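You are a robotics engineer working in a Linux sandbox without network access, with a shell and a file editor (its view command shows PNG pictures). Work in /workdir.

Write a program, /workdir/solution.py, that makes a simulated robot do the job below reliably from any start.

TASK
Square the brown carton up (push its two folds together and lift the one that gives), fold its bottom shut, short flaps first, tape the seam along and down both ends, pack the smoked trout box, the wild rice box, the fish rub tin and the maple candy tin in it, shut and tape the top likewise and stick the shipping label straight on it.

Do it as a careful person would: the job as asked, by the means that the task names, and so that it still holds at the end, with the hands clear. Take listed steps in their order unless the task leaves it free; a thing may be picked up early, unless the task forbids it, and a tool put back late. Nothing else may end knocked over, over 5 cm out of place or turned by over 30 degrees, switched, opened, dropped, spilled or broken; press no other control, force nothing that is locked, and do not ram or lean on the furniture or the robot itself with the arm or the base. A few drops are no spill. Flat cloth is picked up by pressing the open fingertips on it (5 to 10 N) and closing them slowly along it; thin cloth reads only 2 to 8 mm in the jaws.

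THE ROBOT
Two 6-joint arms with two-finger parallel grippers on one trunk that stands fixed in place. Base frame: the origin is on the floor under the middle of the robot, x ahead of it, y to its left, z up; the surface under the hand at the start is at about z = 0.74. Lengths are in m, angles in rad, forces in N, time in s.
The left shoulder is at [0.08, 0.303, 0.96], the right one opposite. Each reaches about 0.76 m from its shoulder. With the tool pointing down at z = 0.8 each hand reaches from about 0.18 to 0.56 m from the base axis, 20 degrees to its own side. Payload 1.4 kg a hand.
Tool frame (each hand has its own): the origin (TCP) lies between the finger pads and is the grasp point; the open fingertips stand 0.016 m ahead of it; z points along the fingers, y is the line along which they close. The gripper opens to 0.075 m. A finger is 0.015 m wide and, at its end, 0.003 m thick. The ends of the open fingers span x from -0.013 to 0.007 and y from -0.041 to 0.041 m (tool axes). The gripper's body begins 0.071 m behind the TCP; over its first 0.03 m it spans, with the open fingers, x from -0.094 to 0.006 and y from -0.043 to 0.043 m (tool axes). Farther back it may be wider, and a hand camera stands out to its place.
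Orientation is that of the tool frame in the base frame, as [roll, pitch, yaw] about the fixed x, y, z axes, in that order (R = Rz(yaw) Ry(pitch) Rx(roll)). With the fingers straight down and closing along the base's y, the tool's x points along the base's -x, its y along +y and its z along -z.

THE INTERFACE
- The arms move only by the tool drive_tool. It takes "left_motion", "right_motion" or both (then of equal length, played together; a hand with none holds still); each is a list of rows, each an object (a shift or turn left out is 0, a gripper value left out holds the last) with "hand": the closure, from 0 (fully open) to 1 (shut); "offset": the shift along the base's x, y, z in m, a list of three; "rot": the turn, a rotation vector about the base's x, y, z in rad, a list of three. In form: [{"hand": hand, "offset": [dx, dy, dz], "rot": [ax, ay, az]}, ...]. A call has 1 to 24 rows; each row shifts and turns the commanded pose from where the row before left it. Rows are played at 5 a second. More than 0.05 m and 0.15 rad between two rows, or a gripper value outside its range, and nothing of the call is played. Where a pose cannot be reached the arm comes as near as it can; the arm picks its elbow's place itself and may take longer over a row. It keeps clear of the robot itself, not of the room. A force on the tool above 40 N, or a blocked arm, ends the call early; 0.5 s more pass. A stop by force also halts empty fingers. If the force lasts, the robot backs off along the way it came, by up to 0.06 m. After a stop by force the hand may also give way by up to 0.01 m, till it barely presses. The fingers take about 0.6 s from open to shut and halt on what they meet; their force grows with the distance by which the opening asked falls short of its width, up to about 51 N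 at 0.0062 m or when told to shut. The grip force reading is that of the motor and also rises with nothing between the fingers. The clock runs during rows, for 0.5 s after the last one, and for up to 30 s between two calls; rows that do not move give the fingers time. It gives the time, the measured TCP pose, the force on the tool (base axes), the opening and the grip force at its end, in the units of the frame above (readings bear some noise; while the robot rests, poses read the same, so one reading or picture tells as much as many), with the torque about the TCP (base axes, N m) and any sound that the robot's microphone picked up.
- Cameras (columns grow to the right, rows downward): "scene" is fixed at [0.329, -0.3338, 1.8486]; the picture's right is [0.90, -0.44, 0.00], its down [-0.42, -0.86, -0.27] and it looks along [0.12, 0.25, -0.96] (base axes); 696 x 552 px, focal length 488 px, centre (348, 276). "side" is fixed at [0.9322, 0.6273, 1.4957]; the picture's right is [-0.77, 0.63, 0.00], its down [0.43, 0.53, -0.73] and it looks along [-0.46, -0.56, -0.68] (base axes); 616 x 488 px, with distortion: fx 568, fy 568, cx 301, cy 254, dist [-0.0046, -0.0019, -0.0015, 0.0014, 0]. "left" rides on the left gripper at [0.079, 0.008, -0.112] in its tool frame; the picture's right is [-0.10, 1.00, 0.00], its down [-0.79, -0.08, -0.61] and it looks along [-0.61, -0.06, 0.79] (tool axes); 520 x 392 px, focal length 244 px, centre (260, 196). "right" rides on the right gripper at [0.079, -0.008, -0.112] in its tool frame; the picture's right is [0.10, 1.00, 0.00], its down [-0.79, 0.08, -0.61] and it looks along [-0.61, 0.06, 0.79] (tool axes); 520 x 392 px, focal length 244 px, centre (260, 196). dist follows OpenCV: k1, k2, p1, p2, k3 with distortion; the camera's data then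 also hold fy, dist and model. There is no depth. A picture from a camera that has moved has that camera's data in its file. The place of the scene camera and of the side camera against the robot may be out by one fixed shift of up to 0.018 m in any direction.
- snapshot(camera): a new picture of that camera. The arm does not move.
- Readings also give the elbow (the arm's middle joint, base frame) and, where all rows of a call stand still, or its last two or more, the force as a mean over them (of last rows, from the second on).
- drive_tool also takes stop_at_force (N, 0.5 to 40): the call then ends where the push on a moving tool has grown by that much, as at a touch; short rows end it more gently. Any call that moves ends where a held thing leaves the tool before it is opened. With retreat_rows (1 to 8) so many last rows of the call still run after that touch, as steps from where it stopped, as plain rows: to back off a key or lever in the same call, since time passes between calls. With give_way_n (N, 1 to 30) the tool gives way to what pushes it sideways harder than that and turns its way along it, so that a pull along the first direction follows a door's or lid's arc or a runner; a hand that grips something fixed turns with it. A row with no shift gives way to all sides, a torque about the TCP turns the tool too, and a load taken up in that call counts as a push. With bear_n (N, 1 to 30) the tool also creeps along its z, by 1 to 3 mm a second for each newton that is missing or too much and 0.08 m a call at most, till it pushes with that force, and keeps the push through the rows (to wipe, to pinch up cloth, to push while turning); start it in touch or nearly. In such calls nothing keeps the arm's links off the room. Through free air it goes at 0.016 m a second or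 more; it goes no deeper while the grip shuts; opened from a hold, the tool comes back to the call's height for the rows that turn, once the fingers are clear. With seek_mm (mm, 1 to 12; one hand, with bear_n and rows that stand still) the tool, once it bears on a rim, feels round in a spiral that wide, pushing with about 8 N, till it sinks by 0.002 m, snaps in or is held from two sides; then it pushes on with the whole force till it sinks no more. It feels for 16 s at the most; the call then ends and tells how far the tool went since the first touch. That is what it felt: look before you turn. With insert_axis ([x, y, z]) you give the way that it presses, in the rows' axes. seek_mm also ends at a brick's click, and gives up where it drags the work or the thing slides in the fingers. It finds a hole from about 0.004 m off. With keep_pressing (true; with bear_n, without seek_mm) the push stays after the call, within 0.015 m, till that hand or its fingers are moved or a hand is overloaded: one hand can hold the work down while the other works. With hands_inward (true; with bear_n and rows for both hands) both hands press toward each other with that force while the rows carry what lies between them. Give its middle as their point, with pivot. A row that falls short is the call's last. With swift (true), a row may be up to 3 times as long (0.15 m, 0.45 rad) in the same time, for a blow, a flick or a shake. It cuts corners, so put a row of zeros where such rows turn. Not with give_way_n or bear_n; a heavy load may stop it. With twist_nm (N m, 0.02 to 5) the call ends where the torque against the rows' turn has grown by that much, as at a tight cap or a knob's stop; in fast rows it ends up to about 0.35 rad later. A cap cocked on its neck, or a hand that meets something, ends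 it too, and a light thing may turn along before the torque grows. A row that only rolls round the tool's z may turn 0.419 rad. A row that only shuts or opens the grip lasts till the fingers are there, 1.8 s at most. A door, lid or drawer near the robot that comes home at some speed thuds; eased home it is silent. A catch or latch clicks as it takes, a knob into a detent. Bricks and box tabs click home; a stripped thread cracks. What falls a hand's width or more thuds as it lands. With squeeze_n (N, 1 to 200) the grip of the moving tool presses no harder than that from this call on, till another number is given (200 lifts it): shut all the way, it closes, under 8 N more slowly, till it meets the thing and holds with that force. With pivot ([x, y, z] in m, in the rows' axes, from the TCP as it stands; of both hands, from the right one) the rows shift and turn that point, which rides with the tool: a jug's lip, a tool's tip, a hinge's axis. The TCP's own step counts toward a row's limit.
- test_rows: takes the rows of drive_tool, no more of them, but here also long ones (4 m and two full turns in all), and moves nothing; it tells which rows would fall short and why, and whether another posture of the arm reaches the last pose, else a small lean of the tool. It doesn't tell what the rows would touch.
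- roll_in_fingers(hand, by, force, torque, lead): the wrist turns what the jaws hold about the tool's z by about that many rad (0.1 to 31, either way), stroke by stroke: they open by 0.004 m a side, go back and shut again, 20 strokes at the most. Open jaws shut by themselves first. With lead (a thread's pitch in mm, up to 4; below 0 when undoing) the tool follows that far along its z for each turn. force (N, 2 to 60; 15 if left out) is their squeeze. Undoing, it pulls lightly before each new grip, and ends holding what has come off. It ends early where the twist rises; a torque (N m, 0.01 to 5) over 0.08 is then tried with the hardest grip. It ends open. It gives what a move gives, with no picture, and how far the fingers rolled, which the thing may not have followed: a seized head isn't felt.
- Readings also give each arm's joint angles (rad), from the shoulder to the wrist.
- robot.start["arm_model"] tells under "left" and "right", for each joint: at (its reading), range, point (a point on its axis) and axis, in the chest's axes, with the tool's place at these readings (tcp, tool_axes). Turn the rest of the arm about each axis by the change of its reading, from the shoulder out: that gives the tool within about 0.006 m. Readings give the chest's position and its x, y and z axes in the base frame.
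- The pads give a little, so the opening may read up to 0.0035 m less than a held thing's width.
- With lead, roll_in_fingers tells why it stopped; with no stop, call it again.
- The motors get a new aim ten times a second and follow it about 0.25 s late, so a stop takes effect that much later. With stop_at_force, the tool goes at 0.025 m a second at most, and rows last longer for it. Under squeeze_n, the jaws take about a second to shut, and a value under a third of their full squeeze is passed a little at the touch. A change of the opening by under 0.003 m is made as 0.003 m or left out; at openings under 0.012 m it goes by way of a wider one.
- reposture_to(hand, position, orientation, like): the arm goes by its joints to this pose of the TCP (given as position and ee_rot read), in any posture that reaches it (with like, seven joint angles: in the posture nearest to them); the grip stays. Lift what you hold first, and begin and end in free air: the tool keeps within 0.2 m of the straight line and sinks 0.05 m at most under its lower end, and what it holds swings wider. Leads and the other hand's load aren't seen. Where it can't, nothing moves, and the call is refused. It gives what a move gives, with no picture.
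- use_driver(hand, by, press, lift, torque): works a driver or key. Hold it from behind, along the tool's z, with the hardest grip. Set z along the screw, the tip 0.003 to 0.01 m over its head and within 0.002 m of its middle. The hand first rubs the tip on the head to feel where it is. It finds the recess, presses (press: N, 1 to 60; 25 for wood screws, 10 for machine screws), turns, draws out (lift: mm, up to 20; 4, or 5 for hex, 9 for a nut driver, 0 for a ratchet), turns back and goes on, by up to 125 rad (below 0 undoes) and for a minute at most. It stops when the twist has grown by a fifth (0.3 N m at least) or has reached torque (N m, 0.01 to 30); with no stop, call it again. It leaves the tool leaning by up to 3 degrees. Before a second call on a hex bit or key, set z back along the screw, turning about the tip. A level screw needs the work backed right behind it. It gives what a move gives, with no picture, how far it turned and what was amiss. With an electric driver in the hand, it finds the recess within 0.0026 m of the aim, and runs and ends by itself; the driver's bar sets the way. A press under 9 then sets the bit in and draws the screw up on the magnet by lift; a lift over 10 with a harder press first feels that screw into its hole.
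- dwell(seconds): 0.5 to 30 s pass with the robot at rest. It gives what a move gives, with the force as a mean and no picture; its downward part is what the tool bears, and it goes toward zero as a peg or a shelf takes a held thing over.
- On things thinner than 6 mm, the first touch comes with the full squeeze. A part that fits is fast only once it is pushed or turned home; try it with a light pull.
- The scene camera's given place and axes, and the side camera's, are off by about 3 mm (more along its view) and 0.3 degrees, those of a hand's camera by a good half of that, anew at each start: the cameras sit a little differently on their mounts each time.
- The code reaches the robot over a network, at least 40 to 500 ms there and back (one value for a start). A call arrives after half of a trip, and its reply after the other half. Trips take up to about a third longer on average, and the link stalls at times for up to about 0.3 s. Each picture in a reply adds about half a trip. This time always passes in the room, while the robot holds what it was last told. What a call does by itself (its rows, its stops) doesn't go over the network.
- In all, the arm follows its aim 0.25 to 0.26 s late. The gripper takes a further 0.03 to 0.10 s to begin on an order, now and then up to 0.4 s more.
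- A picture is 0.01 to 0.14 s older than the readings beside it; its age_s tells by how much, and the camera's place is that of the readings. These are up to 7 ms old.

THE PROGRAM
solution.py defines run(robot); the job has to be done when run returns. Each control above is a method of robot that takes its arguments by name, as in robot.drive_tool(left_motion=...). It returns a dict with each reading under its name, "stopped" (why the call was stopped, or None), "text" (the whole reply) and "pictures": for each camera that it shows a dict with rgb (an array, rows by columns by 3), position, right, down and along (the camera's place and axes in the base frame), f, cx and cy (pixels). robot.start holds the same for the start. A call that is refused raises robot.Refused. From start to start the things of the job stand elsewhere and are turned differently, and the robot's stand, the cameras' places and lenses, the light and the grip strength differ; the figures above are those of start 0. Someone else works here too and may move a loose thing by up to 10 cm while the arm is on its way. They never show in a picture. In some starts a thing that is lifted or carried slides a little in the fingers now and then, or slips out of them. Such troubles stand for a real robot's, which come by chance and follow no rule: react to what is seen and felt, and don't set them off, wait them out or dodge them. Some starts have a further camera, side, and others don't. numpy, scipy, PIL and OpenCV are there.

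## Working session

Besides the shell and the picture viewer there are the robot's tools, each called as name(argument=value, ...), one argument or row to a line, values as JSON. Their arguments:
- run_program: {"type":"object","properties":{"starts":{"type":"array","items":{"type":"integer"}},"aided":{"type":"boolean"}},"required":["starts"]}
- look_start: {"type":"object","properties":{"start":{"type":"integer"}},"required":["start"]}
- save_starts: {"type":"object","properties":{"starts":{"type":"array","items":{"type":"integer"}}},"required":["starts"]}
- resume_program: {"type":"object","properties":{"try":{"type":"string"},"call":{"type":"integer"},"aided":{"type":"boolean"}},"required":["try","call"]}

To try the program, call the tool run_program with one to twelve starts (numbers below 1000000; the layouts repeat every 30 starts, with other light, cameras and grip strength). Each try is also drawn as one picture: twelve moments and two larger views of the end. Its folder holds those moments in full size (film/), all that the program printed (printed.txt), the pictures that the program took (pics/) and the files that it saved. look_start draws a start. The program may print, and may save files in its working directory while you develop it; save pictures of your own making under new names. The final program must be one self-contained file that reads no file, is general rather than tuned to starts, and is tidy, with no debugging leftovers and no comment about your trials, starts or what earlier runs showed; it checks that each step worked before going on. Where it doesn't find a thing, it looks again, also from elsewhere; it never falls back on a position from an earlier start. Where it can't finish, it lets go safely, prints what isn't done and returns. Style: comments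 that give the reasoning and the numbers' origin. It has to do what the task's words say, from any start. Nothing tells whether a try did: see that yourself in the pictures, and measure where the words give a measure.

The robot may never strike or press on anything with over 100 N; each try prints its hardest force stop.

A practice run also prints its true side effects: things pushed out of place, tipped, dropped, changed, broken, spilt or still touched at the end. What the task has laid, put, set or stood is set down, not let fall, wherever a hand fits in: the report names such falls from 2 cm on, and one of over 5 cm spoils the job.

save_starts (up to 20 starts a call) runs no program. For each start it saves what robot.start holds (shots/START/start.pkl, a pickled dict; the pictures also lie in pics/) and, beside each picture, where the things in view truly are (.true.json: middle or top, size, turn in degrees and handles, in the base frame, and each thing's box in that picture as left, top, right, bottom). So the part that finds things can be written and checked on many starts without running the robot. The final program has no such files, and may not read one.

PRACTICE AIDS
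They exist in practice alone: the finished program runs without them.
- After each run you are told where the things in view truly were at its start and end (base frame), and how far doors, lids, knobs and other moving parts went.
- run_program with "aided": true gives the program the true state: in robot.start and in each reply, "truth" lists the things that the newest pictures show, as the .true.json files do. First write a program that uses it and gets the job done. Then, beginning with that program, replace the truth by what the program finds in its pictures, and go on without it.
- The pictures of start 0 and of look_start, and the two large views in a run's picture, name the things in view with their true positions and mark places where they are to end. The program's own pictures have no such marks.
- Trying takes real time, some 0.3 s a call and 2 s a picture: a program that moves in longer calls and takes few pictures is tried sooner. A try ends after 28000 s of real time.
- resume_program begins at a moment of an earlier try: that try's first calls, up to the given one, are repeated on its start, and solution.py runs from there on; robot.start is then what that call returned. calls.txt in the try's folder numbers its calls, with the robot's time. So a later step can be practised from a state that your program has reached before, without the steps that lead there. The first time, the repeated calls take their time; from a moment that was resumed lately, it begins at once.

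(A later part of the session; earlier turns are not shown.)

```bash
cd /workdir && cat parts/50_room.py parts/60_clear.py
```

```text
# ---------------------------------------------------------------- room on the table

CELL = 0.005
GRID = np.stack(np.meshgrid(np.arange(0.1, 0.9, CELL), np.arange(-0.85, 0.85, CELL), TABLE, indexing="ij"), -1)[:, :, 0]

# Where the carton is worked on: the places at which both arms reach all that each step needs.
FLAT_AT = Place(vec(0.42, 0.02, TABLE), 0)
STAND_AT = Place(vec(0.43, 0.02, TABLE), 0)
SHUT_AT = Place(vec(0.45, -0.105, TABLE), 5)
FOLDED_AT = Place(vec(0.442, -0.108, TABLE), -4)  # folding the long flaps may push it this far
TURNED_AT = Place(vec(0.41, -0.05, TABLE), 4)
PACK_AT = Place(vec(0.40, 0.02, TABLE), 0)
GOODS_FROM_Y = 0.29  # to the right of this the left hand works low over the table

GUN_MASS, GUN_WEIGHT = vec(0.115, 0.005, 0), 4.2  # from how far the arm sags under it
TAPING_GRIP = 0.055  # from the handle's middle towards the roll
GUN_PLAN = GUN_SHAPE + [np.vstack([drum(0.018, 0, 0) + ROLLER, block(0.03, 0.035, 0, 0) + (0.09, 0.02, 0)])]
# Discs (x, y, radius) that cover the gun and the open fingers at its handle, and the hand above them.
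GUN_DISCS = [(-0.05, 0, 0.014), (-0.02, 0, 0.014), (0.035, 0.028, 0.014), (0.035, -0.028, 0.014),
             (0.06, 0.03, 0.02), (*ROLL[:2], 0.056), (0.2, -0.01, 0.028), (*ROLLER[:2], 0.018)]
GUN_HAND_DISCS = [(-0.01, 0, 0.055), (0.05, 0, 0.05), (0.137, 0, 0.02), (-0.06, 0, 0.02)]


def cells(points):
    return np.clip(np.round((points - GRID[0, 0])[..., :2] / CELL).astype(int), 0, np.subtract(GRID.shape[:2], 1))


def footprint(solids):
    mask = np.zeros(GRID.shape[:2], np.uint8)
    for solid in solids:
        cv2.fillConvexPoly(mask, cv2.convexHull(cells(solid)[:, ::-1].astype(np.int32)), 1)
    return mask > 0


def gaps_to(mask):
    """Each cell's distance from a mask; below zero inside it."""
    return (ndimage.distance_transform_edt(~mask) - ndimage.distance_transform_edt(mask)) * CELL


def room(gaps, p, heading, discs):
    """The least gap that discs leave when placed at p, or at each of many points p."""
    R = turn(Z, heading)
    return np.min([gaps[tuple(np.moveaxis(cells(p + R @ vec(x, y, 0)), -1, 0))] - r for x, y, r in discs], 0)


class Bench:
    """The table's extent, what stands fixed on it, and where the loose things were last seen."""

    def __init__(self, views, flat, gun, label, goods):
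        self.flat, self.gun, self.label, self.goods = flat, gun, label, goods
        self.gun_home, self.stand, self.carton = gun, None, None
        votes = 0
        for view in views:
            # From afar a hand camera would take the blue wall behind the table's edge for table.
            near = np.linalg.norm(GRID - view.p, axis=-1) < 0.6
            votes += sample(Colours(view).table, view.project(GRID)) * (near if view.hand else 2)
        bare = ndimage.binary_opening(votes >= 2, iterations=2)
        loose = gaps_to(footprint(put(FLAT_SHAPE, flat) + put(GUN_PLAN, gun) + self.solids_of_goods())) < 0.025
        patches, _ = ndimage.label(bare | loose)
        top = footprint([GRID[bare & (patches == np.argmax(np.bincount(patches[bare])))]])
        self.fixed = ndimage.binary_opening(top & ~bare & ~loose, iterations=3) | footprint(put(FEEDER_PLAN, label))
        self.inside = gaps_to(~top)

    def solids_of_goods(self, but=None):
        return [put(shape_of(good), place)[0] for good, place in self.goods.items() if good != but]

    def gaps(self, solids):
        return gaps_to(self.fixed | footprint(solids))

    def flat_moves(self):
        """The slides that take the flat carton to its place: (from, to, heading of the two hands).

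        The hands stay left and right of it, within 50 degrees, so a large turn goes in parts.
        """
        place, moves = self.flat, []
        while not moves or abs(place.heading) > 1e-6:
            hands = wrap(place.heading, 90)
            heading = wrap(place.heading + np.clip(-place.heading, -50 - hands, 50 - hands))
            p = FLAT_AT.p
            if abs(heading) > 1e-6:  # keep its corners' circle clear, and its middle on the table
                choices = FLAT_AT.p + np.outer(np.arange(-0.1, 0.06, 0.01), X)
                spare = np.minimum(room(self.gaps([]), choices, 0, [(0, 0, math.hypot(*FLAT_HALF))]),
                                   room(self.inside, choices, 0, [(0, 0, 0.12)]))
                p = choices[np.argmax(spare)]
            moves.append((place, Place(p, heading), hands))
            place = moves[-1][1]
        return moves

    def flat_sweep(self):
        """What the flat carton, and the fingers at its edges, pass over on those slides."""
        solids = []
        for start, end, hands in self.flat_moves():
            half = half_between_hands(start, hands)
            for f in np.linspace(0, 1, 9):
                p, change = start.p + (end.p - start.p) * f, wrap(end.heading - start.heading) * f
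                solids += put(FLAT_SHAPE, Place(p, start.heading + change))
                solids += put([block(0.04, half + 0.045, 0, 0)], Place(p, hands + change))
        return solids

    def gun_stand(self, arm):
        """Where to lay the gun so that it is out of the way and can be held from either end.

        Taping needs the hand turned half round from how it first reaches the gun. The wrist has
        both turns only when the gun lies across the arm.
        """
        at_work = put(shut(TABLE), SHUT_AT) + put(shut(TABLE), FOLDED_AT)
        low, high = self.gaps(self.flat_sweep() + at_work), gaps_to(footprint(at_work))
        high = np.minimum(high, GRID[..., 0] - PLATE_EDGE + 0.015)
        points = GRID[:90:2, 20:160:2].reshape(-1, 3)
        choices = []
        for heading in range(-120, -39, 5):
            # The wrist's motor stands out from the hand, away from the shoulder, at the rim's height.
            wrist = points + ahead(heading) * (TAPING_GRIP + LINKS[5][2])
            out = (wrist - shoulder("right")) * (1, 1, 0)
            motor = wrist + 0.06 * out / np.linalg.norm(out, axis=1, keepdims=True)
            spare = np.min([room(low, points, heading, GUN_DISCS),
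                            room(high, points, heading, GUN_HAND_DISCS) - 0.005,
                            room(high, motor, heading, [(0, 0, 0.04)]),
                            room(self.inside, points, heading, [(*GUN_MASS[:2], 0.02), (*ROLLER[:2], -0.01)])], 0)
            # More than 25 mm of room gains nothing; then nearer to the seam's start is better.
            merit = np.minimum(spare, 0.025) - 0.02 * np.linalg.norm(points - (0.27, -0.25, TABLE), axis=1)
            choices += [(m, Place(p, heading)) for m, p in zip(merit, points) if m > -0.01]
        for _, place in sorted(choices, key=lambda choice: -choice[0]):
            holds = [gun_hold(place, taping) for taping in (False, True)]
            if min(arm.margin(p + Z * lift, R) for p, R in holds for lift in (0, 0.1)) > 0.06:
                return place
        raise Failed("there is no room to lay the gun ready")


def half_between_hands(flat, hands):
    """From the flat carton's middle to the edges that hands of this heading push on."""
    return FLAT_HALF[1] if abs(wrap(flat.heading - hands, 180)) < 45 else FLAT_HALF[0]


def gun_hold(place, taping, pitch=12):
    """The tool on the gun's handle, as near to the heavy roll as the fingers' shape allows."""
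    p = at_height(place.p, GUN_AXIS + 0.002)
    if taping:
        return p + ahead(place.heading) * TAPING_GRIP, down(place.heading + 180)
    return p + ahead(place.heading) * 0.03, down(place.heading, pitch)


# How a good is held: the tool's yaw against the good's heading, its pitch, and how far the TCP is
# short of the good's middle and under its top.
Hold = namedtuple("Hold", "yaw pitch short sink")

# In the carton the camera's stalk rests over a flap's edge, so the TCP gets no lower than 0.802.
# The goods are therefore held by their very top, and the boxes by their near end, far end down.
PACKING_HOLDS = {TROUT: (18, 0.045, -0.005), RICE: (0, 0.035, -0.001), FISH_RUB: (4, 0, -0.005), MAPLE: (4, 0, -0.005)}


def holds_of(good, place, packing):
    """The ways to hold a good, each with a cost for being less sure."""
    if is_tin(good):
        yaws = [(yaw - place.heading, abs(yaw) / 30) for yaw in range(-90, 91, 10)]
    else:  # closing on a box turns it into line
        yaws = [(end + off, abs(off)) for end in (0, 180) for off in ([0] if packing else (0, -12, 12, -25, 25, -35, 35))]
    if packing:
        return [(Hold(yaw, *PACKING_HOLDS[good]), cost) for yaw, cost in yaws]
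    return [(Hold(yaw, pitch, short, 0.004), cost + pitch / 4 + short * 200) for yaw, cost in yaws
            for pitch in range(0, 59, 4) for short in ([0] if is_tin(good) else (0, 0.015, 0.03))]


def tool_on(good, place, hold):
    yaw = place.heading + hold.yaw
    return at_height(place.p - ahead(place.heading + round(hold.yaw / 180) * 180) * hold.short,
                     TABLE + good.height - hold.sink), down(yaw, hold.pitch)


def room_for_hold(arm, gaps, good, place, hold):
    """The least gap around the open fingers and a low camera; -1 if out of the arm's reach."""
    p, R = tool_on(good, place, hold)
    camera = p + R @ CAMERA
    if arm.margin(p, R) < 0.04 or camera[2] < TABLE + 0.022:
        return -1
    discs = [(x, y, 0.008) for x in (-0.01, 0.015) for y in (-0.042, 0.042)]
    if camera[2] < TABLE + 0.065:
        discs.append((-norm((camera - p)[:2]), 0, 0.02))
    return room(gaps, p, place.heading + hold.yaw, discs)


def best_hold(arm, bench, good, place, packing):
    gaps = bench.gaps(bench.solids_of_goods(but=good))
    rated = [(min(spare, 0.01) * 1000 - cost, hold) for hold, cost in holds_of(good, place, packing)
             for spare in [room_for_hold(arm, gaps, good, place, hold)] if spare > (0.002 if packing else -0.006)]
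    return max(rated, key=lambda pair: pair[0])[1] if rated else None


def discs_of(good):
    reach = (good.length - good.width) / 2
    return [(x, 0, good.width * (0.5 if is_tin(good) else 0.6)) for x in (-reach, 0, reach)]


def spot_for(arm, bench, good, hold, keep_out):
    """A free place, beyond keep_out, that this hold reaches and from which the good can be packed."""
    others = bench.gaps(bench.solids_of_goods(but=good))
    zone = np.minimum(keep_out, bench.inside)
    points = GRID[::2, ::2].reshape(-1, 3)
    points = points[np.linalg.norm((points - shoulder("left"))[:, :2], axis=1) < 0.5]
    choices = []
    for heading in (0, 30, -30, 60):
        # 25 mm beside a good leave room for an open finger.
        spare = np.minimum(room(zone, points, heading, discs_of(good)) + 0.02, room(others, points, heading, discs_of(good)))
        merit = np.minimum(spare, 0.04) - 0.02 * np.linalg.norm(points - (0.4, 0.36, TABLE), axis=1) - abs(heading) * 2e-5
        choices += [(m, Place(p, heading)) for m, s, p in zip(merit, spare, points) if s > 0.025]
    for _, place in sorted(choices, key=lambda choice: -choice[0]):
        holds = (hold._replace(yaw=0), Hold(0, *PACKING_HOLDS[good]))
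        # With 15 mm of reach to spare, as it will not come down just there.
        farther = Place(place.p + unit(at_height(place.p - shoulder("left"), 0)) * 0.015, place.heading)
        if min(room_for_hold(arm, others, good, at, h) for h in holds for at in (place, farther)) > 0.003:
            return place
    raise Failed(f"there is no room to set the {good.name} aside")


# ---------------------------------------------------------------- making room

def survey(rig):
    """Calibrate, and find the things of the job and the free parts of the table."""
    views = calibrate(rig)
    view = rig.look()
    flat = find(rig, "carton", spot_flat, "left", [FLAT_AT.p], view)
    gun = find(rig, "tape gun", spot_gun, "right", view=view)
    label = find(rig, "shipping label", spot_label, "right", view=view)
    goods = {good: find(rig, good.name, lambda v: spot_good(v, good, gun), "left", view=view) for good in GOODS}
    return Bench(views, flat, gun, label, goods)


def taping_hold(arm, gun):
    """None where the wrist has not the turn for it. Fingers that close a little out of line turn the gun."""
    p, R = gun_hold(gun, True)
    holds = [(p, turn(Z, off) @ R) for off in (0, -4, 4, -8, 8, -12, 12)]
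    return next((hold for hold in holds if arm.margin(*hold) > 0.02), None)


def take_gun(rig, bench, goal=None):
    """Grip the gun and lift it: for taping, or in a way that can also lay it at a goal."""
    arm, reached, pitch = rig.right, True, 0
    for _ in range(6):
        rig.park("right")
        bench.gun = find(rig, "tape gun", spot_gun, "right", [bench.gun.p])
        if goal:
            margins = {pitch: min(0.15, *(arm.margin(*gun_hold(at, False, pitch)) for at in (bench.gun, goal)))
                       for pitch in range(12, 41, 4)}
            pitch = max(margins, key=margins.get)
            hold = gun_hold(bench.gun, False, pitch) if margins[pitch] > -0.05 else None
        else:
            if not taping_hold(arm, bench.gun) or not (reached or lies_at(bench.gun, bench.stand)):
                move_gun(rig, bench, bench.stand)
            hold = taping_hold(arm, bench.gun)
        if not hold:
            raise Failed("the tape gun is out of reach")
        p, R = hold
        rig.travel(right=arm.swing(arm.raised(p + Z * 0.17, R, closure(0.055))) + [arm.raised(p + Z * 0.07, R)])
        rig.settle("right")
        if still_there(rig, GUN_SHAPE, bench.gun, "right") and (reached := rig.reach(right=Way(p, R))):
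            rig.move(right=Way(grip=1))
            if has_gun(rig):
                arm.carry(at_height(bench.gun.p, GUN_AXIS) + turn(Z, bench.gun.heading) @ GUN_MASS, GUN_WEIGHT)
                arm.origin = hold
                rig.move(right=[arm.raised(p + Z * 0.04, R), arm.raised(p + Z * 0.14, R)], step=0.02)
                if has_gun(rig):
                    return pitch
            let_go(rig, "right", 0.055)
        rig.move(right=arm.rise(0.95))
    raise Failed("the tape gun could not be taken")


def has_gun(rig):
    return 0.017 < rig.right.opening < 0.028  # its handle is 0.024 wide, and the pads give


def let_go(rig, hand, opening):
    """Take the weight off the arm first, or it would spring up as the fingers open."""
    arm = rig.arms[hand]
    arm.load, arm.contact, arm.origin = (ZERO, 0.0), FINGERTIPS, None
    rig.move(**{hand: Way(push=ZERO)})
    rig.move(**{hand: Way(grip=closure(opening))})


def set_down(rig, hand, p, R, opening, over=0.14):
    """Lower what the hand holds to the pose p, R, let go and withdraw. Say whether it got there."""
    arm = rig.arms[hand]
    rig.move(**{hand: [arm.raised(p + Z * over, R), arm.raised(p + Z * 0.03, R)]})
    rig.settle(hand)
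    held = arm.opening > 0.01
    if held:
        rig.move(**{hand: Way(p - Z * 0.002, R)}, step=0.012)
    let_go(rig, hand, opening)
    rig.move(**{hand: [arm.raised(p + Z * 0.05, R), arm.raised(p + Z * 0.17, R)]})
    return held


def lies_at(place, goal):
    return norm(place.p - goal.p) < 0.02 and abs(wrap(place.heading - goal.heading)) < 8


def move_gun(rig, bench, goal):
    for _ in range(3):
        pitch = take_gun(rig, bench, goal)
        set_down(rig, "right", *gun_hold(goal, False, pitch), 0.055)
        rig.park("right")
        bench.gun = find(rig, "tape gun", spot_gun, "right", [goal.p])
        if lies_at(bench.gun, goal):
            return
    raise Failed("the tape gun could not be laid in its place")


def lay_gun_ready(rig, bench):
    bench.stand = bench.gun_stand(rig.right)
    move_gun(rig, bench, bench.stand)


def look_at_goods(rig, bench):
    rig.park(*SIDE)
    view = rig.look()
    for good, last in bench.goods.items():
        bench.goods[good] = find(rig, good.name, lambda v: spot_good(v, good, bench.gun), "left", [last.p], view)


def take_good(rig, bench, good, hold):
    """Grip the good where it was last seen and lift it; say whether that worked."""
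    arm, place = rig.left, bench.goods[good]
    p, R = tool_on(good, place, hold)
    over = p - R[:, 2] * 0.05 + Z * 0.03
    rig.travel(left=arm.swing(arm.raised(at_height(over, 0.95), R, 0)) + [arm.raised(over, R)])
    rig.settle("left")
    if (still_there(rig, shape_of(good), place, "left")
            and rig.reach(left=[arm.raised(p - R[:, 2] * 0.02 + Z * 0.015, R), Way(p, R)])):
        rig.move(left=Way(grip=1))
        if has_good(rig, good):
            arm.carry(place.p, 1.0)  # each weighs about 4 oz
            arm.origin = (p, R)
            rig.move(left=[arm.raised(over, R), arm.raised(at_height(over, 0.88), R)], step=0.02)
            if has_good(rig, good):
                return True
        let_go(rig, "left", 0.075)
    rig.move(left=arm.rise(0.95))
    return False


def has_good(rig, good):
    return -0.006 < rig.left.opening - good.width < 0.003


def lay_flat(rig, bench, good):
    """A good that slips from the fingers may land on its side or end. A push at its top tips it back."""
    arm = rig.left
    for _ in range(3):
        rig.park(*SIDE)
        above = rig.look()
        seen = find(rig, good.name, lambda v: spot_good(v, good, bench.gun, postures(good)), "left",
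                    [bench.goods[good].p], above)
        rig.travel(left=arm.swing(lookout_over("left", seen.p)) + [Way(), Way()])
        tall, place = posture_of([above, rig.look("left")], good, seen.p)
        bench.goods[good] = place
        if tall < good.height + 0.005:
            return
        gaps = np.minimum(bench.gaps(bench.solids_of_goods(but=good)), bench.inside)
        lands_on = [(x, 0, good.width / 2) for x in (0.04, tall - 0.01)]
        heading = max(place.heading + 90, place.heading - 90, key=lambda h: room(gaps, place.p, h, lands_on))

        def fingertips(along, over_top):
            p = place.p + ahead(heading) * along + Z * (tall + over_top)
            R = arm.leaned(p + Z * 0.016, down(heading_of(p - shoulder("left"))))
            return Way(tip_at(p, R), R, 1)

        # It is past its balance once the fingertips are over its far lower edge.
        behind, beyond = -good.height / 2 - 0.025, good.height / 2 + 0.02
        rig.move(left=[fingertips(behind, 0.1), fingertips(behind, 0.02)])
        rig.settle("left")
        rig.move(left=[fingertips(behind, -0.012), fingertips(0, -0.012), fingertips(beyond, -0.007)], step=0.01)
        rig.move(left=arm.rise(0.95))


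def set_goods_aside(rig, bench, keep_out):
    """Move each good that is in the way, or that cannot be packed from where it lies."""
    for _ in range(14):
        look_at_goods(rig, bench)
        awkward = [good for good, place in bench.goods.items()
                   if room(keep_out, place.p, place.heading, discs_of(good)) < -0.005
                   or not best_hold(rig.left, bench, good, place, True)]
        if not awkward:
            return
        # The nearest first: a steep hand reaching past them would touch them with its camera.
        awkward.sort(key=lambda good: norm(bench.goods[good].p - shoulder("left")))
        holds = [(good, best_hold(rig.left, bench, good, bench.goods[good], False)) for good in awkward]
        good, hold = next((pair for pair in holds if pair[1]), holds[0])
        if not hold:
            raise Failed(f"the {good.name} is out of reach")
        goal = spot_for(rig.left, bench, good, hold, keep_out)
        if (take_good(rig, bench, good, hold)
                and set_down(rig, "left", *tool_on(good, goal, hold._replace(yaw=0)), 0.075, over=0.1)):
            bench.goods[good] = goal
        else:
            lay_flat(rig, bench, good)
    raise Failed("the goods could not be set aside")


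def clear_table(rig, bench):
    set_goods_aside(rig, bench, np.minimum(gaps_to(footprint(bench.flat_sweep())) - 0.01, GRID[..., 1] - GOODS_FROM_Y))


def at_edges(rig, middle, heading, half, forward_by, up=0.0, push=0.0):
    """Both hands' shut fingers upright at opposite edges. The card is so low that they must brush the table."""
    ways = {}
    for hand, side in SIDE.items():
        out = ahead(heading + 90) * side
        p = middle + ahead(heading) * forward_by + out * half + Z * up
        R = down(heading, 0, -8 * side)
        R = rig.arms[hand].leaned(tip_at(p, R), R)
        ways[hand] = Way(tip_at(p, R, 0.002), R, 1, -out * push - Z * (0 if up else 1.2))
    return ways


def together(*steps):
    return {hand: [ways[hand] for ways in steps] for hand in SIDE}


def slide_flat(rig, start, end, hands):
    """Clamp the flat carton between the fingertips, too lightly to open it, and slide it."""
    half, change = half_between_hands(start, hands) + 0.003, wrap(end.heading - start.heading)
    # The hands' cameras point at the robot, so the fingers keep 0.3 m from it as far as they can.
    nearest = min(start.p[0] - half * abs(ahead(hands)[1]), end.p[0] - half * abs(ahead(hands + change)[1]))
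    forward_by = np.clip(0.3 - nearest, 0, 0.08)

    def fingers(f, gap=0.0, up=0.0, push=0.0):
        return at_edges(rig, start.p + (end.p - start.p) * f, hands + change * f, half + gap, forward_by, up, push)

    above = fingers(0, 0.015, 0.15)
    rig.travel(**{hand: rig.arms[hand].swing(above[hand]) for hand in SIDE})
    rig.move(**fingers(0, 0.015, 0.018))
    rig.settle(*SIDE)
    if still_there(rig, FLAT_SHAPE, start):
        rig.move(**together(fingers(0, 0.012, 0.003), fingers(0, 0.008), fingers(0), fingers(0, push=2), fingers(0, push=4)), step=0.005)
        rig.move(**together(*(fingers(f, push=4) for f in np.linspace(0, 1, 7)[1:])), step=0.012, swivel=0.06)
        rig.move(**together(fingers(1), fingers(1, 0.012, 0.012)), step=0.01)
    rig.travel(**{hand: arm.rise(0.92) for hand, arm in rig.arms.items()})


def place_flat(rig, bench):
    for _ in range(7):
        rig.park(*SIDE)
        bench.flat = find(rig, "carton", spot_flat, "left", [bench.flat.p])
        if norm(bench.flat.p - FLAT_AT.p) < 0.02 and abs(bench.flat.heading) < 5:
            return
        slide_flat(rig, *bench.flat_moves()[0])
    raise Failed("the flat carton could not be slid into place")
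```

```bash
cd /workdir && ./lg 110_61 40 62; ./py tx.py 110_61 56 57 58 59 | cut -c1-900 | head -70; cat lg st tx.py mr.py
```

```text
43 = spot_flat 452,-73 h-35.1 
43 = spot_gun 425,-347 h-10.1 T -
43 = spot_label 432,-544 h27.0 T 434,-541,815 y-64 t0
43 = spot_good 348,323 h88.9 smoke T 350,322,754 y-91 t0
43 = spot_good 446,196 h177.8 wild T 446,196,758 y177 t0
43 = spot_good 563,247 h0.0 fish T 564,247,759 y-124 t0
43 = spot_good 445,303 h-1.1 maple T 447,302,759 y-160 t0
== 0 lay the tape gun ready (call 43, 108 s)
44 = spot_gun 425,-347 h-10.1 T -
45 take_gun:1260 R[1,3,0 r1 w55.1] G 426,-345,769 y-10 t0 
48 = share still_there 0.055
48 = still_there True 
49 reach:428 R[2,1,1 r0 w55.1] 
52 take_gun:1263 R[-2,2,-1 r1 w21.7] G 426,-344,769 y-11 t0 
53 take_gun:1267 R[-1,1,-3 r1 w21.7] G 427,-345,912 y-9 t25 
54 set_down:1290 R[14,-17,6 r6 w22.0] G 280,-301,796 y-65 t6 
58 set_down:1294 R[0,0,0 r0 w21.7] G 272,-297,769 y-65 t0 
== 58 FAILED an arm stopped (stopped in row 2 (right hand): the force on the tool passed its limit at 40 N (the readings are from after the stop); the commanded pose is now the measured one)
56 drive_tool {'right_motion': 1} 56
time: 134.4
left_position: [0.1592, 0.5814, 1.0024]
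left_ee_rot: [-3.134, 0.0, -1.833]
left_contact_force: [-0.4, -1.1, 0.5]
left_wrist_torque: [0.02, 0.05, 0.02]
left_grip_width: 0.0
left_grasp_force: 43.9
left_joint angles: [-1.244, 0.276, 0.0, 1.422, 1.443, 1.564, 0.065]
left_elbow: [0.089, 0.3869, 1.2139]
right_position: [0.2821, -0.3176, 0.8004]
right_ee_rot: [3.112, 0.3, 2.044]
right_contact_force: [1.6, 0.8, 3.1]
right_wrist_torque: [-0.8, -0.1, 0.18]
right_grip_width: 0.0217
right_grasp_force: 56.9
right_joint angles: [-0.063, 0.014, 0.0, 2.585, 0.36, 1.812, 1.009]
right_elbow: [0.0841, -0.3011, 1.224]
right joints allow a turn about the tool's z of: [0.873, -3.316]
57 drive_tool {'right_motion': 3} 57
time: 135.7
left_position: [0.1596, 0.5817, 1.0023]
left_ee_rot: [-3.134, 0.0, -1.833]
left_contact_force: [0.2, -0.3, 0.4]
left_wrist_torque: [0.0, 0.05, -0.03]
left_grip_width: 0.0
left_grasp_force: 43.5
left_joint angles: [-1.244, 0.274, 0.0, 1.422, 1.443, 1.564, 0.065]
left_elbow: [0.089, 0.3869, 1.2139]
right_position: [0.2815, -0.32, 0.7897]
right_ee_rot: [3.121, 0.319, 2.051]
right_contact_force: [-0.7, 0.1, -0.5]
right_wrist_torque: [-0.24, 0.0, 0.04]
right_grip_width: 0.0217
right_grasp_force: 56.9
right_joint angles: [-0.058, 0.052, 0.0, 2.609, 0.295, 1.833, 1.005]
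right_elbow: [0.0941, -0.3021, 1.2238]
right joints allow a turn about the tool's z of: [1.047, -3.316]
stops so far: 1, the hardest at 40 N
stopped in row 3 (right hand): the force on the tool passed its limit at 40 N (the readings are from after the stop); the commanded pose is now the measured one
58 drive_tool {'left_motion': 2, 'right_motion': 2} 58
time: 137.0
left_position: [0.159, 0.581, 1.0025]
left_ee_rot: [-3.134, -0.002, -1.831]
left_contact_force: [0.0, -0.5, -0.1]
left_wrist_torque: [-0.01, -0.01, -0.03]
left_grip_width: 0.0
left_grasp_force: 43.6
left_joint angles: [-1.246, 0.274, 0.0, 1.422, 1.447, 1.564, 0.065]
left_elbow: [0.089, 0.3869, 1.2139]
right_position: [0.2807, -0.3189, 0.7819]
right_ee_rot: [3.128, 0.309, 2.052]
right_contact_force: [0.0, -0.3, 3.0]
right_wrist_torque: [0.12, -0.09, -0.01]
right_grip_width: 0.0217
right_grasp_force: 57.1
right_joint angles: [-0.058, 0.091, 0.0, 2.613, 0.265, 1.827, 1.007]
right_elbow: [0.104, -0.3021, 1.2232]
left joints allow a turn about the tool's z of: [2.269, -2.094]
right joints allow a turn about the tool's z of: [1.047, -3.316]
stops so far: 2, the hardest at 40 N
stopped in row 2 (right hand): the force on the tool passed its limit at 40 N (the readings are from after the stop); the commanded pose is now the measured one
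59 snapshot {'camera': 5} 59
taken
#!/bin/bash
# lg RUN_S from [to] : log lines without settles and calibration
d=$(ls -d /workdir/runs/$(printf %03d $((10#${1%_*})))_start${1#*_})
awk -v a=${2:-0} -v b=${3:-99999} '{n=($1=="==")?last:$1+0; last=n} n>=a&&n<=b' $d/log.txt | grep -v '^[0-9]* [0-9]*s [a-z_]*:[0-9]*\*' | grep -v ' calibrate:' | sed 's/^\([0-9]*\) [0-9]*s /\1 /; s/ w0.0//g; s/  */ /g' | cut -c1-${W:-190}
#!/bin/bash
# st RUN_S STEP [count] [skip]: log from a step's start
d=$(ls -d /workdir/runs/$(printf %03d $((10#${1%_*})))_start${1#*_})
n=$(grep -h "^== $2 [a-z]" $d/log.txt | head -1 | sed 's/.*call \([0-9]*\).*/\1/'); m=$(grep -h "^== $(($2+1)) [a-z]" $d/log.txt | head -1 | sed 's/.*call \([0-9]*\).*/\1/')
W=${W:-140} ./lg $1 $((n+1+${4:-0})) $([ -n "$3" ] && echo $((n+$3+${4:-0})) || echo ${m:-99999}) | sed 's/ [a-z_]*_\([a-z]*\):/ \1:/; s/ t90 / /; s/ T\[[^]]*\]//'
# tx.py RUN_S n [n..]: reply text of calls
import dev,sys,glob
a=sys.argv[1].split('_'); d=glob.glob('/workdir/runs/%s_start%s'%(a[0].zfill(3),a[1]))[0]
rec=dev.load(d)
for n in sys.argv[2:]:
    c,a,r=rec[int(n)]
    print(n,c,{k:len(v) for k,v in a.items()}, r.get('real'))
    print('\n'.join(l for l in r['text'].splitlines() if not l.startswith(('chest',))))
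# mr.py RUN_S cols scale n[:x0,y0,x1,y1] ...: montage of recorded pictures
import dev,sys,glob
from sol import *
a=sys.argv[1].split('_'); rec=dev.load(glob.glob('runs/%s_start%s'%(a[0].zfill(3),a[1]))[0]); cols=int(sys.argv[2]); sc=float(sys.argv[3]); ims=[]
for s in sys.argv[4:]:
    n=int(s.split(':')[0]); im=dev.unpack_reply(rec[n][2])['pictures'][rec[n][1]['camera']]['rgb'][...,::-1]
    if ':' in s: x0,y0,x1,y1=map(int,s.split(':')[1].split(',')); im=im[y0:y1,x0:x1]
    im=cv2.resize(im,None,fx=sc,fy=sc,interpolation=cv2.INTER_CUBIC); cv2.putText(im,str(n),(3,14),0,.5,(0,255,255),1); ims.append(im)
H=max(i.shape[0] for i in ims); W=max(i.shape[1] for i in ims); ims=[np.pad(i,((0,H-i.shape[0]),(0,W-i.shape[1]),(0,0))) for i in ims]
while len(ims)%cols: ims.append(0*ims[0])
cv2.imwrite('v/m.png',np.vstack([np.hstack(ims[i:i+cols]) for i in range(0,len(ims),cols)]))
```

```bash
cd /workdir && cat parts/85_pack.py parts/90_run.py; ./st 110_76 7 60 | head -90
```

```text
# ---------------------------------------------------------------- turning over and packing

def turn_over(rig, bench):
    """Clamp the end walls between the hands, lift, and roll the left wrist by half a turn.

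    The left hand's two fingertips drive the carton; the right's shut tips are its other bearing.
    """
    def clamp(place, height, roll, push=0.0, gap=0.0):
        box = Box(place, height)
        axis = turn(box.across, 3) @ box.along
        left_R = turn(axis, roll) @ frame(-axis, -Z)
        right_R = level(place.heading + 82, 22, 80)
        half = HALF_L + CARD + gap
        return {"left": Way(tip_at(box.origin + axis * half, left_R), left_R, closure(0.045), -axis * push),
                "right": Way(tip_at(box.origin - axis * half, right_R, 0.002), right_R, 1, axis * push)}

    # The lower fingertip is just on the wall. Lifted to `high`, the flaps swing clear of the table.
    held, high = RIM_UPSIDE_DOWN - WALL + 0.034, 0.905
    for _ in range(3):
        rig.park(*SIDE)
        start = see_shut(rig, bench.carton, RIM_UPSIDE_DOWN + CARD)
        above = clamp(start, held + 0.1, -90, gap=0.04)
        rig.travel(**{hand: arm.swing(arm.raised(*above[hand][:3])) for hand, arm in rig.arms.items()})
        rig.move(**clamp(start, held, -90, gap=0.025))
        rig.settle(*SIDE)
        if still_there(rig, shut(RIM_UPSIDE_DOWN), start):
            break
        rig.move(**{hand: arm.rise(0.98) for hand, arm in rig.arms.items()})
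    else:
        raise Failed("the carton does not stay put")
    rig.move(**together(clamp(start, held, -90), clamp(start, held, -90, 8)), step=0.01)
    rig.move(**clamp(start, high, -90, 8), step=0.015)
    for f in (0.25, 0.5, 0.75, 1):
        place = Place(start.p + (TURNED_AT.p - start.p) * f, start.heading + (TURNED_AT.heading - start.heading) * f)
        rig.move(**clamp(place, high, -90 + 180 * f, 8), swivel=0.1)
    low = TABLE + RIM_UPSIDE_DOWN + CARD - held
    rig.move(**clamp(TURNED_AT, low + 0.015, 90, 8), step=0.015)
    rig.move(**clamp(TURNED_AT, low - 0.008, 90, 8), step=0.008)
    rig.move(**together(clamp(TURNED_AT, low - 0.004, 90), clamp(TURNED_AT, low, 90, gap=0.03)), step=0.012)
    rig.move(**{hand: arm.rise(1.0) for hand, arm in rig.arms.items()})
    bench.carton = TURNED_AT


# Across, along, the TCP's height, the tool's yaw against the carton, and its roll. The right short
# flap will be folded deep inside, so that end stays empty. The boxes lie across the middle, rice on
# trout, and the tins stand at the left end, where the hand leans away from the long walls.
PLACES_INSIDE = {TROUT: (-0.042, 0, 0.804, 0, 0), RICE: (-0.04, 0, 0.816, 0, 0),
                 FISH_RUB: (-0.035, 0.066, 0.802, -90, -10), MAPLE: (0.035, 0.066, 0.802, -90, 10)}


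def put_inside(rig, bench, good):
    """Say whether the good was still in the hand to be put in."""
    arm = rig.left
    across, along, height, yaw, roll = PLACES_INSIDE[good]
    for _ in range(3):
        box = Box(bench.carton, RIM_UPRIGHT)
        p, R = at_height(box.at(across, along), height), down(box.heading + yaw, 0, roll)
        # Carried level, as it was taken, so that its far end clears the flaps.
        over = arm.raised(at_height(p, 0.98), down(box.heading + yaw, PACKING_HOLDS[good][0], roll))
        rig.move(left=[arm.rise(0.98), over], step=0.04, swivel=0.14)
        if still_there(rig, standing(RIM_UPRIGHT, (0,) * 4), bench.carton):
            break
        rig.park("left")
        bench.carton, _ = see_open(rig, bench.carton, RIM_UPRIGHT)
    else:
        raise Failed("the carton does not stay put")
    rig.settle("left")
    if not has_good(rig, good):
        let_go(rig, "left", 0.075)
        return False
    rig.move(left=[arm.raised(at_height(p, 0.92), R), arm.raised(at_height(p, 0.87), R)], step=0.02)
    rig.settle("left")
    rig.move(left=[Way(p + Z * 0.02, R), Way(p, R)], step=0.012)
    let_go(rig, "left", good.width + 0.013)
    rig.move(left=[arm.raised(at_height(p, 0.88), R), over])
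    return True


def is_packed(rig, bench, good, released):
    """A good that was let go in the carton may be hidden there; one that slipped has to be seen in it."""
    rig.park("left")
    seen = spot_good(rig.look(), good, bench.gun, None if released else postures(good))
    return footprint(put(shut(TABLE), bench.carton))[tuple(cells(seen.p))] if seen else released


def pack(rig, bench):
    carry_by_flaps(rig, bench, RIM_UPRIGHT, PACK_AT)
    rig.move(left=Way(grip=0.5), right=Way(grip=0.5))
    rig.move(**{hand: arm.rise(1.0) for hand, arm in rig.arms.items()})
    rig.park(*SIDE)
    for good in GOODS:
        for _ in range(4):
            set_goods_aside(rig, bench, GRID[..., 1] - GOODS_FROM_Y + 0.05)
            bench.carton, _ = see_open(rig, bench.carton, RIM_UPRIGHT)
            hold = best_hold(rig.left, bench, good, bench.goods[good], True)
            released = take_good(rig, bench, good, hold) and put_inside(rig, bench, good)
            if is_packed(rig, bench, good, released):
                del bench.goods[good]
                break
            lay_flat(rig, bench, good)
        else:
            raise Failed(f"the {good.name} could not be packed")


# ---------------------------------------------------------------- the job

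STEPS = (("lay the tape gun ready", lay_gun_ready), ("make room", clear_table),
         ("square the carton up", square_up), ("stand it bottom up", stand_up),
         ("fold its bottom shut", shut_bottom), ("tape its bottom", tape_bottom),
         ("turn it upright", turn_over), ("pack the goods", pack),
         ("fold its top shut", shut_top), ("tape its top", tape_top),
         ("stick the label on", stick_label), ("put the tape gun back", put_gun_back))


def withdraw(rig):
    """Set down what a hand still carries where it was taken, and bring both hands clear."""
    for hand, arm in rig.arms.items():
        try:
            if arm.origin:
                rig.move(**{hand: arm.rise(1.05)})
                set_down(rig, hand, *arm.origin, 0.075)
            else:
                let_go(rig, hand, max(arm.opening, 0.03))
                rig.move(**{hand: arm.rise(1.05)})
            rig.park(hand)
        except Failed as trouble:
            print(f"The {hand} hand could not be brought clear: {trouble}.")


def run(robot):
    rig, done = Rig(robot), 0
    try:
        bench = survey(rig)
        for _, step in STEPS:
            step(rig, bench)
            done += 1
        rig.park(*SIDE)
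        print("The carton is packed, taped and labelled.")
    except Exception as trouble:  # whatever it was, the hands are not left holding things
        print(f"Stopped because {trouble}. Not done: {'; '.join(name for name, _ in STEPS[done:])}.")
        withdraw(rig)
305 flaps:1662 L[1,3,2 r0 w45.1] R[-3,1,-3 r0] 
306 = fit_carton (406,-50 h5.9 (0.156 -1.88 -0.469 -1.09 -2.5) 0.953) T 
307 flaps:1665 L[-1,-1,3 r0 w60.0] R[-3,3,3 r1 w60.5] c 410,-50,792 h5.9 w92 
308 flaps:1666 L[-2,-1,1 r1 w60.0] R[-1,3,-1 r0 w60.5] 
311 = share still_there 0.000
311 = still_there True 
312 flaps:1669 L[3,1,3 r1 w60.0] R[0,1,3 r1 w60.5] 
313 flaps:1670 L[4,4,2 r1 w2.5] R[0,-1,2 r0 w2.8] c 411,-50,792 h5.7 w92 
314 flaps:1673 L[1,0,0 r1 w2.5] R[0,-4,0 r1 w2.8] c 404,15,793 h0.8 w92 
315 flaps:1674 L[1,-1,2 r1 w2.5] R[0,-4,3 r1 w2.8] 
318 pack:2166 L[0,-1,2 r1 w37.5] R[-2,5,-3 r1 w37.7] c 404,15,792 h1.0 w92 
319 pack:2167 L[-1,0,-2 r1 w37.5] R[-2,5,-4 r2 w37.7] 
320 pack:2168 L[1,-2,2 r0 w37.5] R[-2,0,-4 r1 w37.7] 
321 = spot_good 470,498 h180.0 smoke T 472,499,754 y-180 t0
321 = spot_good 301,347 h149.6 wild T 304,346,758 y-31 t0
321 = spot_good 444,400 h17.2 fish T 447,401,759 y83 t0
321 = spot_good 355,433 h2.6 maple T 357,432,759 y81 t0
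322 = fit_carton (399,18 h0.8 (2.19 -2.19 -2.03 1.56 -1) 0.951) T 
323 good:1332 L[0,1,3 r0 w74.5] | 472,499,754 y-180 t0 | 304,346,758 y-31 t0 | 447,401,759 y83 t0 | 357,432,759 y81 t0 
325 = share still_there 0.018
325 = still_there True 
326 reach:428 L[-2,0,0 r0 w74.5] 
327 good:1336 L[-1,0,0 r0 w51.3] | 473,499,754 y-180 t0 | 304,346,758 y-31 t0 | 447,401,759 y83 t0 | 357,432,759 y81 t0 
328 good:1340 L[-3,0,-5 r1 w51.3] | 454,495,855 y180 t1 | 304,346,758 y-31 t0 | 447,401,759 y83 t0 | 357,432,759 y81 t0 
329 inside:2138 L[-4,1,-3 r1 w51.3] c 404,15,792 h1.0 w92 | 400,18,956 y-179 t1 | 304,346,758 y-31 t0 | 447,401,759 y83 t0 | 357,432
330 = share still_there 0.003
330 = still_there True 
332 inside:2149 L[0,0,2 r1 w51.3] c 404,15,792 h1.0 w92 | 398,14,838 y-180 t18 | 304,346,758 y-31 t0 | 447,401,759 y83 t0 | 357,432,
333 inside:2151 L[0,-1,6 r0 w51.3] c 404,15,792 h1.0 w92 | 399,13,776 y-180 t18 | 304,346,758 y-31 t0 | 447,401,759 y83 t0 | 357,432
334 inside:2152 L[0,-1,5 r0 w51.3] c 404,15,792 h1.0 w92 | 398,13,775 y-180 t17 | 304,346,758 y-31 t0 | 447,401,759 y83 t0 | 357,432
335 inside:2152 L[1,-3,5 r1 w65.3] c 404,15,792 h1.0 w92 | 396,13,758 y-180 t0 | 304,346,758 y-31 t0 | 447,401,759 y83 t0 | 357,432,
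336 inside:2153 L[-1,-1,-2 r0 w65.3] 
337 packed:2159 L[0,1,-1 r0 w65.3] 
338 = spot_good None smoke T 396,13,758 y-180 t0
338 = is_packed True 
339 = spot_good 302,347 h149.2 wild T 304,346,758 y-31 t0
339 = spot_good 445,401 h-8.2 fish T 447,401,759 y83 t0
339 = spot_good 355,432 h-3.8 maple T 357,432,759 y81 t0
340 = fit_carton (399,18 h0.8 (1.72 -2.19 -2.03 1.56 -1) 0.872) T 
341 good:1332 L[-1,-2,4 r1 w75.0] | 396,13,758 y-180 t0 | 304,346,758 y-31 t0 | 447,401,759 y83 t0 | 357,432,759 y81 t0 
344 = share still_there 0.634
344 = still_there False 
345 good:1344 L[0,0,0 r0 w75.0] | 396,13,758 y-180 t0 | 271,411,758 y-30 t0 | 447,401,759 y83 t0 | 357,432,759 y81 t0 
346 packed:2159 L[1,0,-1 r0 w75.0] 
347 = spot_good 269,412 h149.2 wild T 271,411,758 y-30 t0
347 = is_packed False 
348 = spot_good 269,412 h149.6 wild T 271,411,758 y-30 t0
349 flat:1360 L[-3,0,0 r0 w75.0] 
350 = posture_of (0.036 270,413 h149.6) T 271,411,758 y-30 t0
351 goods:1321 L[-1,-1,3 r0 w75.0] | 396,13,758 y-180 t0 | 271,411,758 y-30 t0 | 447,401,759 y83 t0 | 357,432,759 y81 t0 
352 = spot_good 270,412 h149.6 wild T 271,411,758 y-30 t0
352 = spot_good 444,401 h13.9 fish T 447,401,759 y83 t0
352 = spot_good 354,432 h2.2 maple T 357,432,759 y81 t0
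353 good:1332 L[1,0,1 r1 w75.0] 
354 = share still_there 0.017
354 = still_there True 
358 reach:428 L[1,-2,43 r1 w75.0] 
360 good:1344 L[2,-1,1 r1 w75.0] | 396,13,758 y-180 t0 | 271,411,758 y-30 t0 | 447,401,759 y83 t0 | 357,432,759 y81 t0 
361 flat:1356 L[0,-1,-1 r1 w75.0] 
362 = spot_good 270,412 h150.0 wild T 271,411,758 y-30 t0
363 flat:1360 L[2,0,-1 r0 w75.0] 
```

```bash
cd /workdir && ./py tx.py 110_76 353 355 356 357 358 | grep -v "^right\|torque\|grasp\|^time" | cut -c1-600
```

```text
353 drive_tool {'left_motion': 19} 353
left_position: [0.2662, 0.4058, 0.8499]
left_ee_rot: [-3.122, 0.009, -0.588]
left_contact_force: [-2.2, 0.4, 0.8]
left_grip_width: 0.075
left_joint angles: [-0.644, -0.093, 0.0, 2.457, 0.763, 1.585, 1.909]
left_elbow: [0.0561, 0.2971, 1.223]
left joints allow a turn about the tool's z of: [4.189, 0.0]
355 drive_tool {'left_motion': 6} 355
left_position: [0.2678, 0.4051, 0.8115]
left_ee_rot: [-3.124, 0.007, -0.588]
left_contact_force: [-0.4, 0.4, 1.9]
left_grip_width: 0.075
left_joint angles: [-0.639, 0.024, 0.0, 2.534, 0.567, 1.585, 1.915]
left_elbow: [0.0809, 0.3161, 1.224]
left hand out of reach, approached as far as the arm can: row 3 (row 3: the arm would meet the robot's body; short by 0.008 m and 0.0 rad)
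left joints allow a turn about the tool's z of: [4.189, 0.0]
356 drive_tool {'left_motion': 3} 356
left_position: [0.2677, 0.405, 0.8114]
left_ee_rot: [-3.124, 0.009, -0.588]
left_contact_force: [-0.4, 0.4, 1.3]
left_grip_width: 0.075
left_joint angles: [-0.639, 0.024, 0.0, 2.536, 0.567, 1.585, 1.915]
left_elbow: [0.0809, 0.3161, 1.224]
left hand out of reach, approached as far as the arm can: row 1 (row 1: the arm would meet the robot's body; short by 0.019 m and 0.0 rad)
left joints allow a turn about the tool's z of: [4.189, 0.0]
357 drive_tool {'left_motion': 2} 357
left_position: [0.2677, 0.405, 0.8114]
left_ee_rot: [-3.124, 0.009, -0.588]
left_contact_force: [0.4, 0.2, 0.8]
left_grip_width: 0.075
left_joint angles: [-0.637, 0.024, 0.0, 2.536, 0.567, 1.585, 1.915]
left_elbow: [0.0809, 0.3161, 1.224]
left hand out of reach, approached as far as the arm can: row 1 (row 1: the arm would meet the robot's body; short by 0.031 m and 0.0 rad)
left joints allow a turn about the tool's z of: [4.189, 0.0]
358 drive_tool {'left_motion': 1} 358
left_position: [0.2676, 0.4049, 0.8113]
left_ee_rot: [-3.124, 0.009, -0.588]
left_contact_force: [-1.0, 1.5, 1.1]
left_grip_width: 0.075
left_joint angles: [-0.637, 0.024, 0.0, 2.536, 0.567, 1.585, 1.915]
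left_elbow: [0.0809, 0.3161, 1.224]
left hand out of reach, approached as far as the arm can: row 1 (row 1: the arm would meet the robot's body; short by 0.041 m and 0.0 rad)
left joints allow a turn about the tool's z of: [4.189, 0.0]
```

```bash
cd /workdir && cat t25.py; ./py t25.py 2>&1 | tail -60 | cut -c1-220
```

```text
import sys,glob,re,dev,numpy as np,pickle
from sol import *
out=[];poses=[]
for d in sorted(glob.glob('runs/*_start*')):
    if int(d[5:8])<88 or not glob.glob(d+'/rec.pkl'): continue
    R={}
    with open(d+'/rec.pkl','rb') as f:
        while True:
            try: x=pickle.load(f)
            except Exception: break
            if x[0]!='parent': x[3].pop('pictures',None); R[x[0]]=x[1:]
    for n,(c,a,r) in R.items():
        if c!='drive_tool': continue
        for h in SIDE:
            if h+'_motion' in a: poses.append((d[5:],n,h,r[h+'_joint angles'],r[h+'_position'],r[h+'_ee_rot'],"robot's body" in r['text']))
        for l in r['text'].splitlines():
            if 'out of reach' in l and n-1 in R:
                rows=len(next(iter(a.values())))
                print(d[5:],n,'rows',rows,'dt %.1f'%(r['time']-R[n-1][2].get('time',0)),l[:5],l.split('can: ')[-1][:130])
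pickle.dump(poses,open('poses.pkl','wb'))
110_start76 387 rows 6 dt 762.6 left  row 3 (row 3: the arm would meet the robot's body; short by 0.008 m and 0.0 rad)
110_start76 388 rows 3 dt 0.9 left  row 1 (row 1: the arm would meet the robot's body; short by 0.018 m and 0.0 rad)
110_start76 389 rows 2 dt 0.9 left  row 1 (row 1: the arm would meet the robot's body; short by 0.029 m and 0.0 rad)
110_start76 390 rows 1 dt 1.0 left  row 1 (row 1: the arm would meet the robot's body; short by 0.043 m and 0.0 rad)
110_start76 391 rows 6 dt 0.9 left  row 1 (row 1: the arm would meet the robot's body; short by 0.005 m and 0.017 rad)
110_start76 403 rows 6 dt 786.6 left  row 3 (row 3: the arm would meet the robot's body; short by 0.009 m and 0.0 rad)
110_start76 404 rows 3 dt 0.9 left  row 1 (row 1: the arm would meet the robot's body; short by 0.019 m and 0.0 rad)
110_start76 405 rows 2 dt 1.0 left  row 1 (row 1: the arm would meet the robot's body; short by 0.029 m and 0.0 rad)
110_start76 406 rows 1 dt 0.9 left  row 1 (row 1: the arm would meet the robot's body; short by 0.04 m and 0.0 rad)
110_start76 407 rows 6 dt 0.9 left  row 1 (row 1: the arm would meet the robot's body; short by 0.006 m and 0.017 rad)
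110_start76 419 rows 6 dt 810.7 left  row 3 (row 3: the arm would meet the robot's body; short by 0.009 m and 0.0 rad)
110_start76 420 rows 3 dt 0.9 left  row 1 (row 1: the arm would meet the robot's body; short by 0.02 m and 0.0 rad)
110_start76 421 rows 2 dt 0.9 left  row 1 (row 1: the arm would meet the robot's body; short by 0.033 m and 0.0 rad)
110_start76 422 rows 1 dt 1.0 left  row 1 (row 1: the arm would meet the robot's body; short by 0.043 m and 0.0 rad)
110_start76 423 rows 6 dt 0.9 left  row 1 (row 1: the arm would meet the robot's body; short by 0.009 m and 0.017 rad)
110_start76 434 rows 6 dt 833.5 left  row 3 (row 3: the arm would meet the robot's body; short by 0.009 m and 0.0 rad)
110_start76 435 rows 3 dt 0.9 left  row 1 (row 1: the arm would meet the robot's body; short by 0.019 m and 0.0 rad)
110_start76 436 rows 2 dt 0.9 left  row 1 (row 1: the arm would meet the robot's body; short by 0.032 m and 0.0 rad)
110_start76 437 rows 1 dt 1.0 left  row 1 (row 1: the arm would meet the robot's body; short by 0.043 m and 0.0 rad)
110_start76 438 rows 6 dt 0.9 left  row 1 (row 1: the arm would meet the robot's body; short by 0.009 m and 0.017 rad)
110_start76 449 rows 6 dt 856.1 left  row 3 (row 3: the arm would meet the robot's body; short by 0.007 m and 0.0 rad)
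110_start76 450 rows 3 dt 0.9 left  row 1 (row 1: the arm would meet the robot's body; short by 0.019 m and 0.0 rad)
110_start76 451 rows 2 dt 0.9 left  row 1 (row 1: the arm would meet the robot's body; short by 0.029 m and 0.0 rad)
110_start76 452 rows 1 dt 0.9 left  row 1 (row 1: the arm would meet the robot's body; short by 0.041 m and 0.0 rad)
110_start76 453 rows 6 dt 1.0 left  row 1 (row 1: the arm would meet the robot's body; short by 0.006 m and 0.017 rad)
110_start76 465 rows 6 dt 879.9 left  row 3 (row 3: the arm would meet the robot's body; short by 0.006 m and 0.0 rad)
110_start76 466 rows 3 dt 1.0 left  row 1 (row 1: the arm would meet the robot's body; short by 0.017 m and 0.0 rad)
110_start76 467 rows 2 dt 0.9 left  row 1 (row 1: the arm would meet the robot's body; short by 0.028 m and 0.0 rad)
110_start76 468 rows 1 dt 0.9 left  row 1 (row 1: the arm would meet the robot's body; short by 0.04 m and 0.0 rad)
110_start76 469 rows 6 dt 0.9 left  row 1 (row 1: the arm would meet the robot's body; short by 0.009 m and 0.017 rad)
110_start76 480 rows 6 dt 903.0 left  row 3 (row 3: the arm would meet the robot's body; short by 0.004 m and 0.0 rad)
110_start76 481 rows 3 dt 0.9 left  row 1 (row 1: the arm would meet the robot's body; short by 0.015 m and 0.0 rad)
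110_start76 482 rows 2 dt 0.9 left  row 1 (row 1: the arm would meet the robot's body; short by 0.027 m and 0.0 rad)
110_start76 483 rows 1 dt 1.0 left  row 1 (row 1: the arm would meet the robot's body; short by 0.038 m and 0.0 rad)
110_start76 484 rows 6 dt 0.9 left  row 1 (row 1: the arm would meet the robot's body; short by 0.007 m and 0.017 rad)
110_start76 496 rows 6 dt 927.1 left  row 3 (row 3: the arm would meet the robot's body; short by 0.006 m and 0.0 rad)
110_start76 497 rows 3 dt 0.9 left  row 1 (row 1: the arm would meet the robot's body; short by 0.016 m and 0.0 rad)
110_start76 498 rows 2 dt 1.0 left  row 1 (row 1: the arm would meet the robot's body; short by 0.028 m and 0.0 rad)
110_start76 499 rows 1 dt 0.9 left  row 1 (row 1: the arm would meet the robot's body; short by 0.039 m and 0.0 rad)
110_start76 500 rows 6 dt 0.9 left  row 1 (row 1: the arm would meet the robot's body; short by 0.006 m and 0.017 rad)
110_start76 512 rows 6 dt 951.2 left  row 3 (row 3: the arm would meet the robot's body; short by 0.009 m and 0.0 rad)
110_start76 513 rows 3 dt 0.9 left  row 1 (row 1: the arm would meet the robot's body; short by 0.021 m and 0.0 rad)
110_start76 514 rows 2 dt 1.0 left  row 1 (row 1: the arm would meet the robot's body; short by 0.035 m and 0.0 rad)
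110_start76 515 rows 1 dt 0.9 left  row 1 (row 1: the arm would meet the robot's body; short by 0.043 m and 0.0 rad)
110_start76 516 rows 6 dt 0.9 left  row 1 (row 1: the arm would meet the robot's body; short by 0.009 m and 0.017 rad)
110_start76 528 rows 6 dt 975.2 left  row 3 (row 3: the arm would meet the robot's body; short by 0.008 m and 0.0 rad)
110_start76 529 rows 3 dt 1.0 left  row 1 (row 1: the arm would meet the robot's body; short by 0.018 m and 0.0 rad)
110_start76 530 rows 2 dt 0.9 left  row 1 (row 1: the arm would meet the robot's body; short by 0.031 m and 0.0 rad)
110_start76 531 rows 1 dt 0.9 left  row 1 (row 1: the arm would meet the robot's body; short by 0.041 m and 0.0 rad)
110_start76 532 rows 6 dt 0.9 left  row 1 (row 1: the arm would meet the robot's body; short by 0.009 m and 0.017 rad)
110_start76 544 rows 6 dt 999.1 left  row 3 (row 3: the arm would meet the robot's body; short by 0.007 m and 0.0 rad)
110_start76 545 rows 3 dt 0.9 left  row 1 (row 1: the arm would meet the robot's body; short by 0.019 m and 0.0 rad)
110_start76 546 rows 2 dt 0.9 left  row 1 (row 1: the arm would meet the robot's body; short by 0.031 m and 0.0 rad)
110_start76 547 rows 1 dt 1.0 left  row 1 (row 1: the arm would meet the robot's body; short by 0.041 m and 0.0 rad)
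110_start76 548 rows 6 dt 0.9 left  row 1 (row 1: the arm would meet the robot's body; short by 0.007 m and 0.017 rad)
110_start76 560 rows 6 dt 1022.9 left  row 3 (row 3: the arm would meet the robot's body; short by 0.009 m and 0.0 rad)
110_start76 561 rows 3 dt 0.9 left  row 1 (row 1: the arm would meet the robot's body; short by 0.02 m and 0.0 rad)
110_start76 562 rows 2 dt 0.9 left  row 1 (row 1: the arm would meet the robot's body; short by 0.031 m and 0.0 rad)
110_start76 563 rows 1 dt 0.9 left  row 1 (row 1: the arm would meet the robot's body; short by 0.042 m and 0.0 rad)
110_start76 564 rows 6 dt 0.9 left  row 1 (row 1: the arm would meet the robot's body; short by 0.008 m and 0.017 rad)
```

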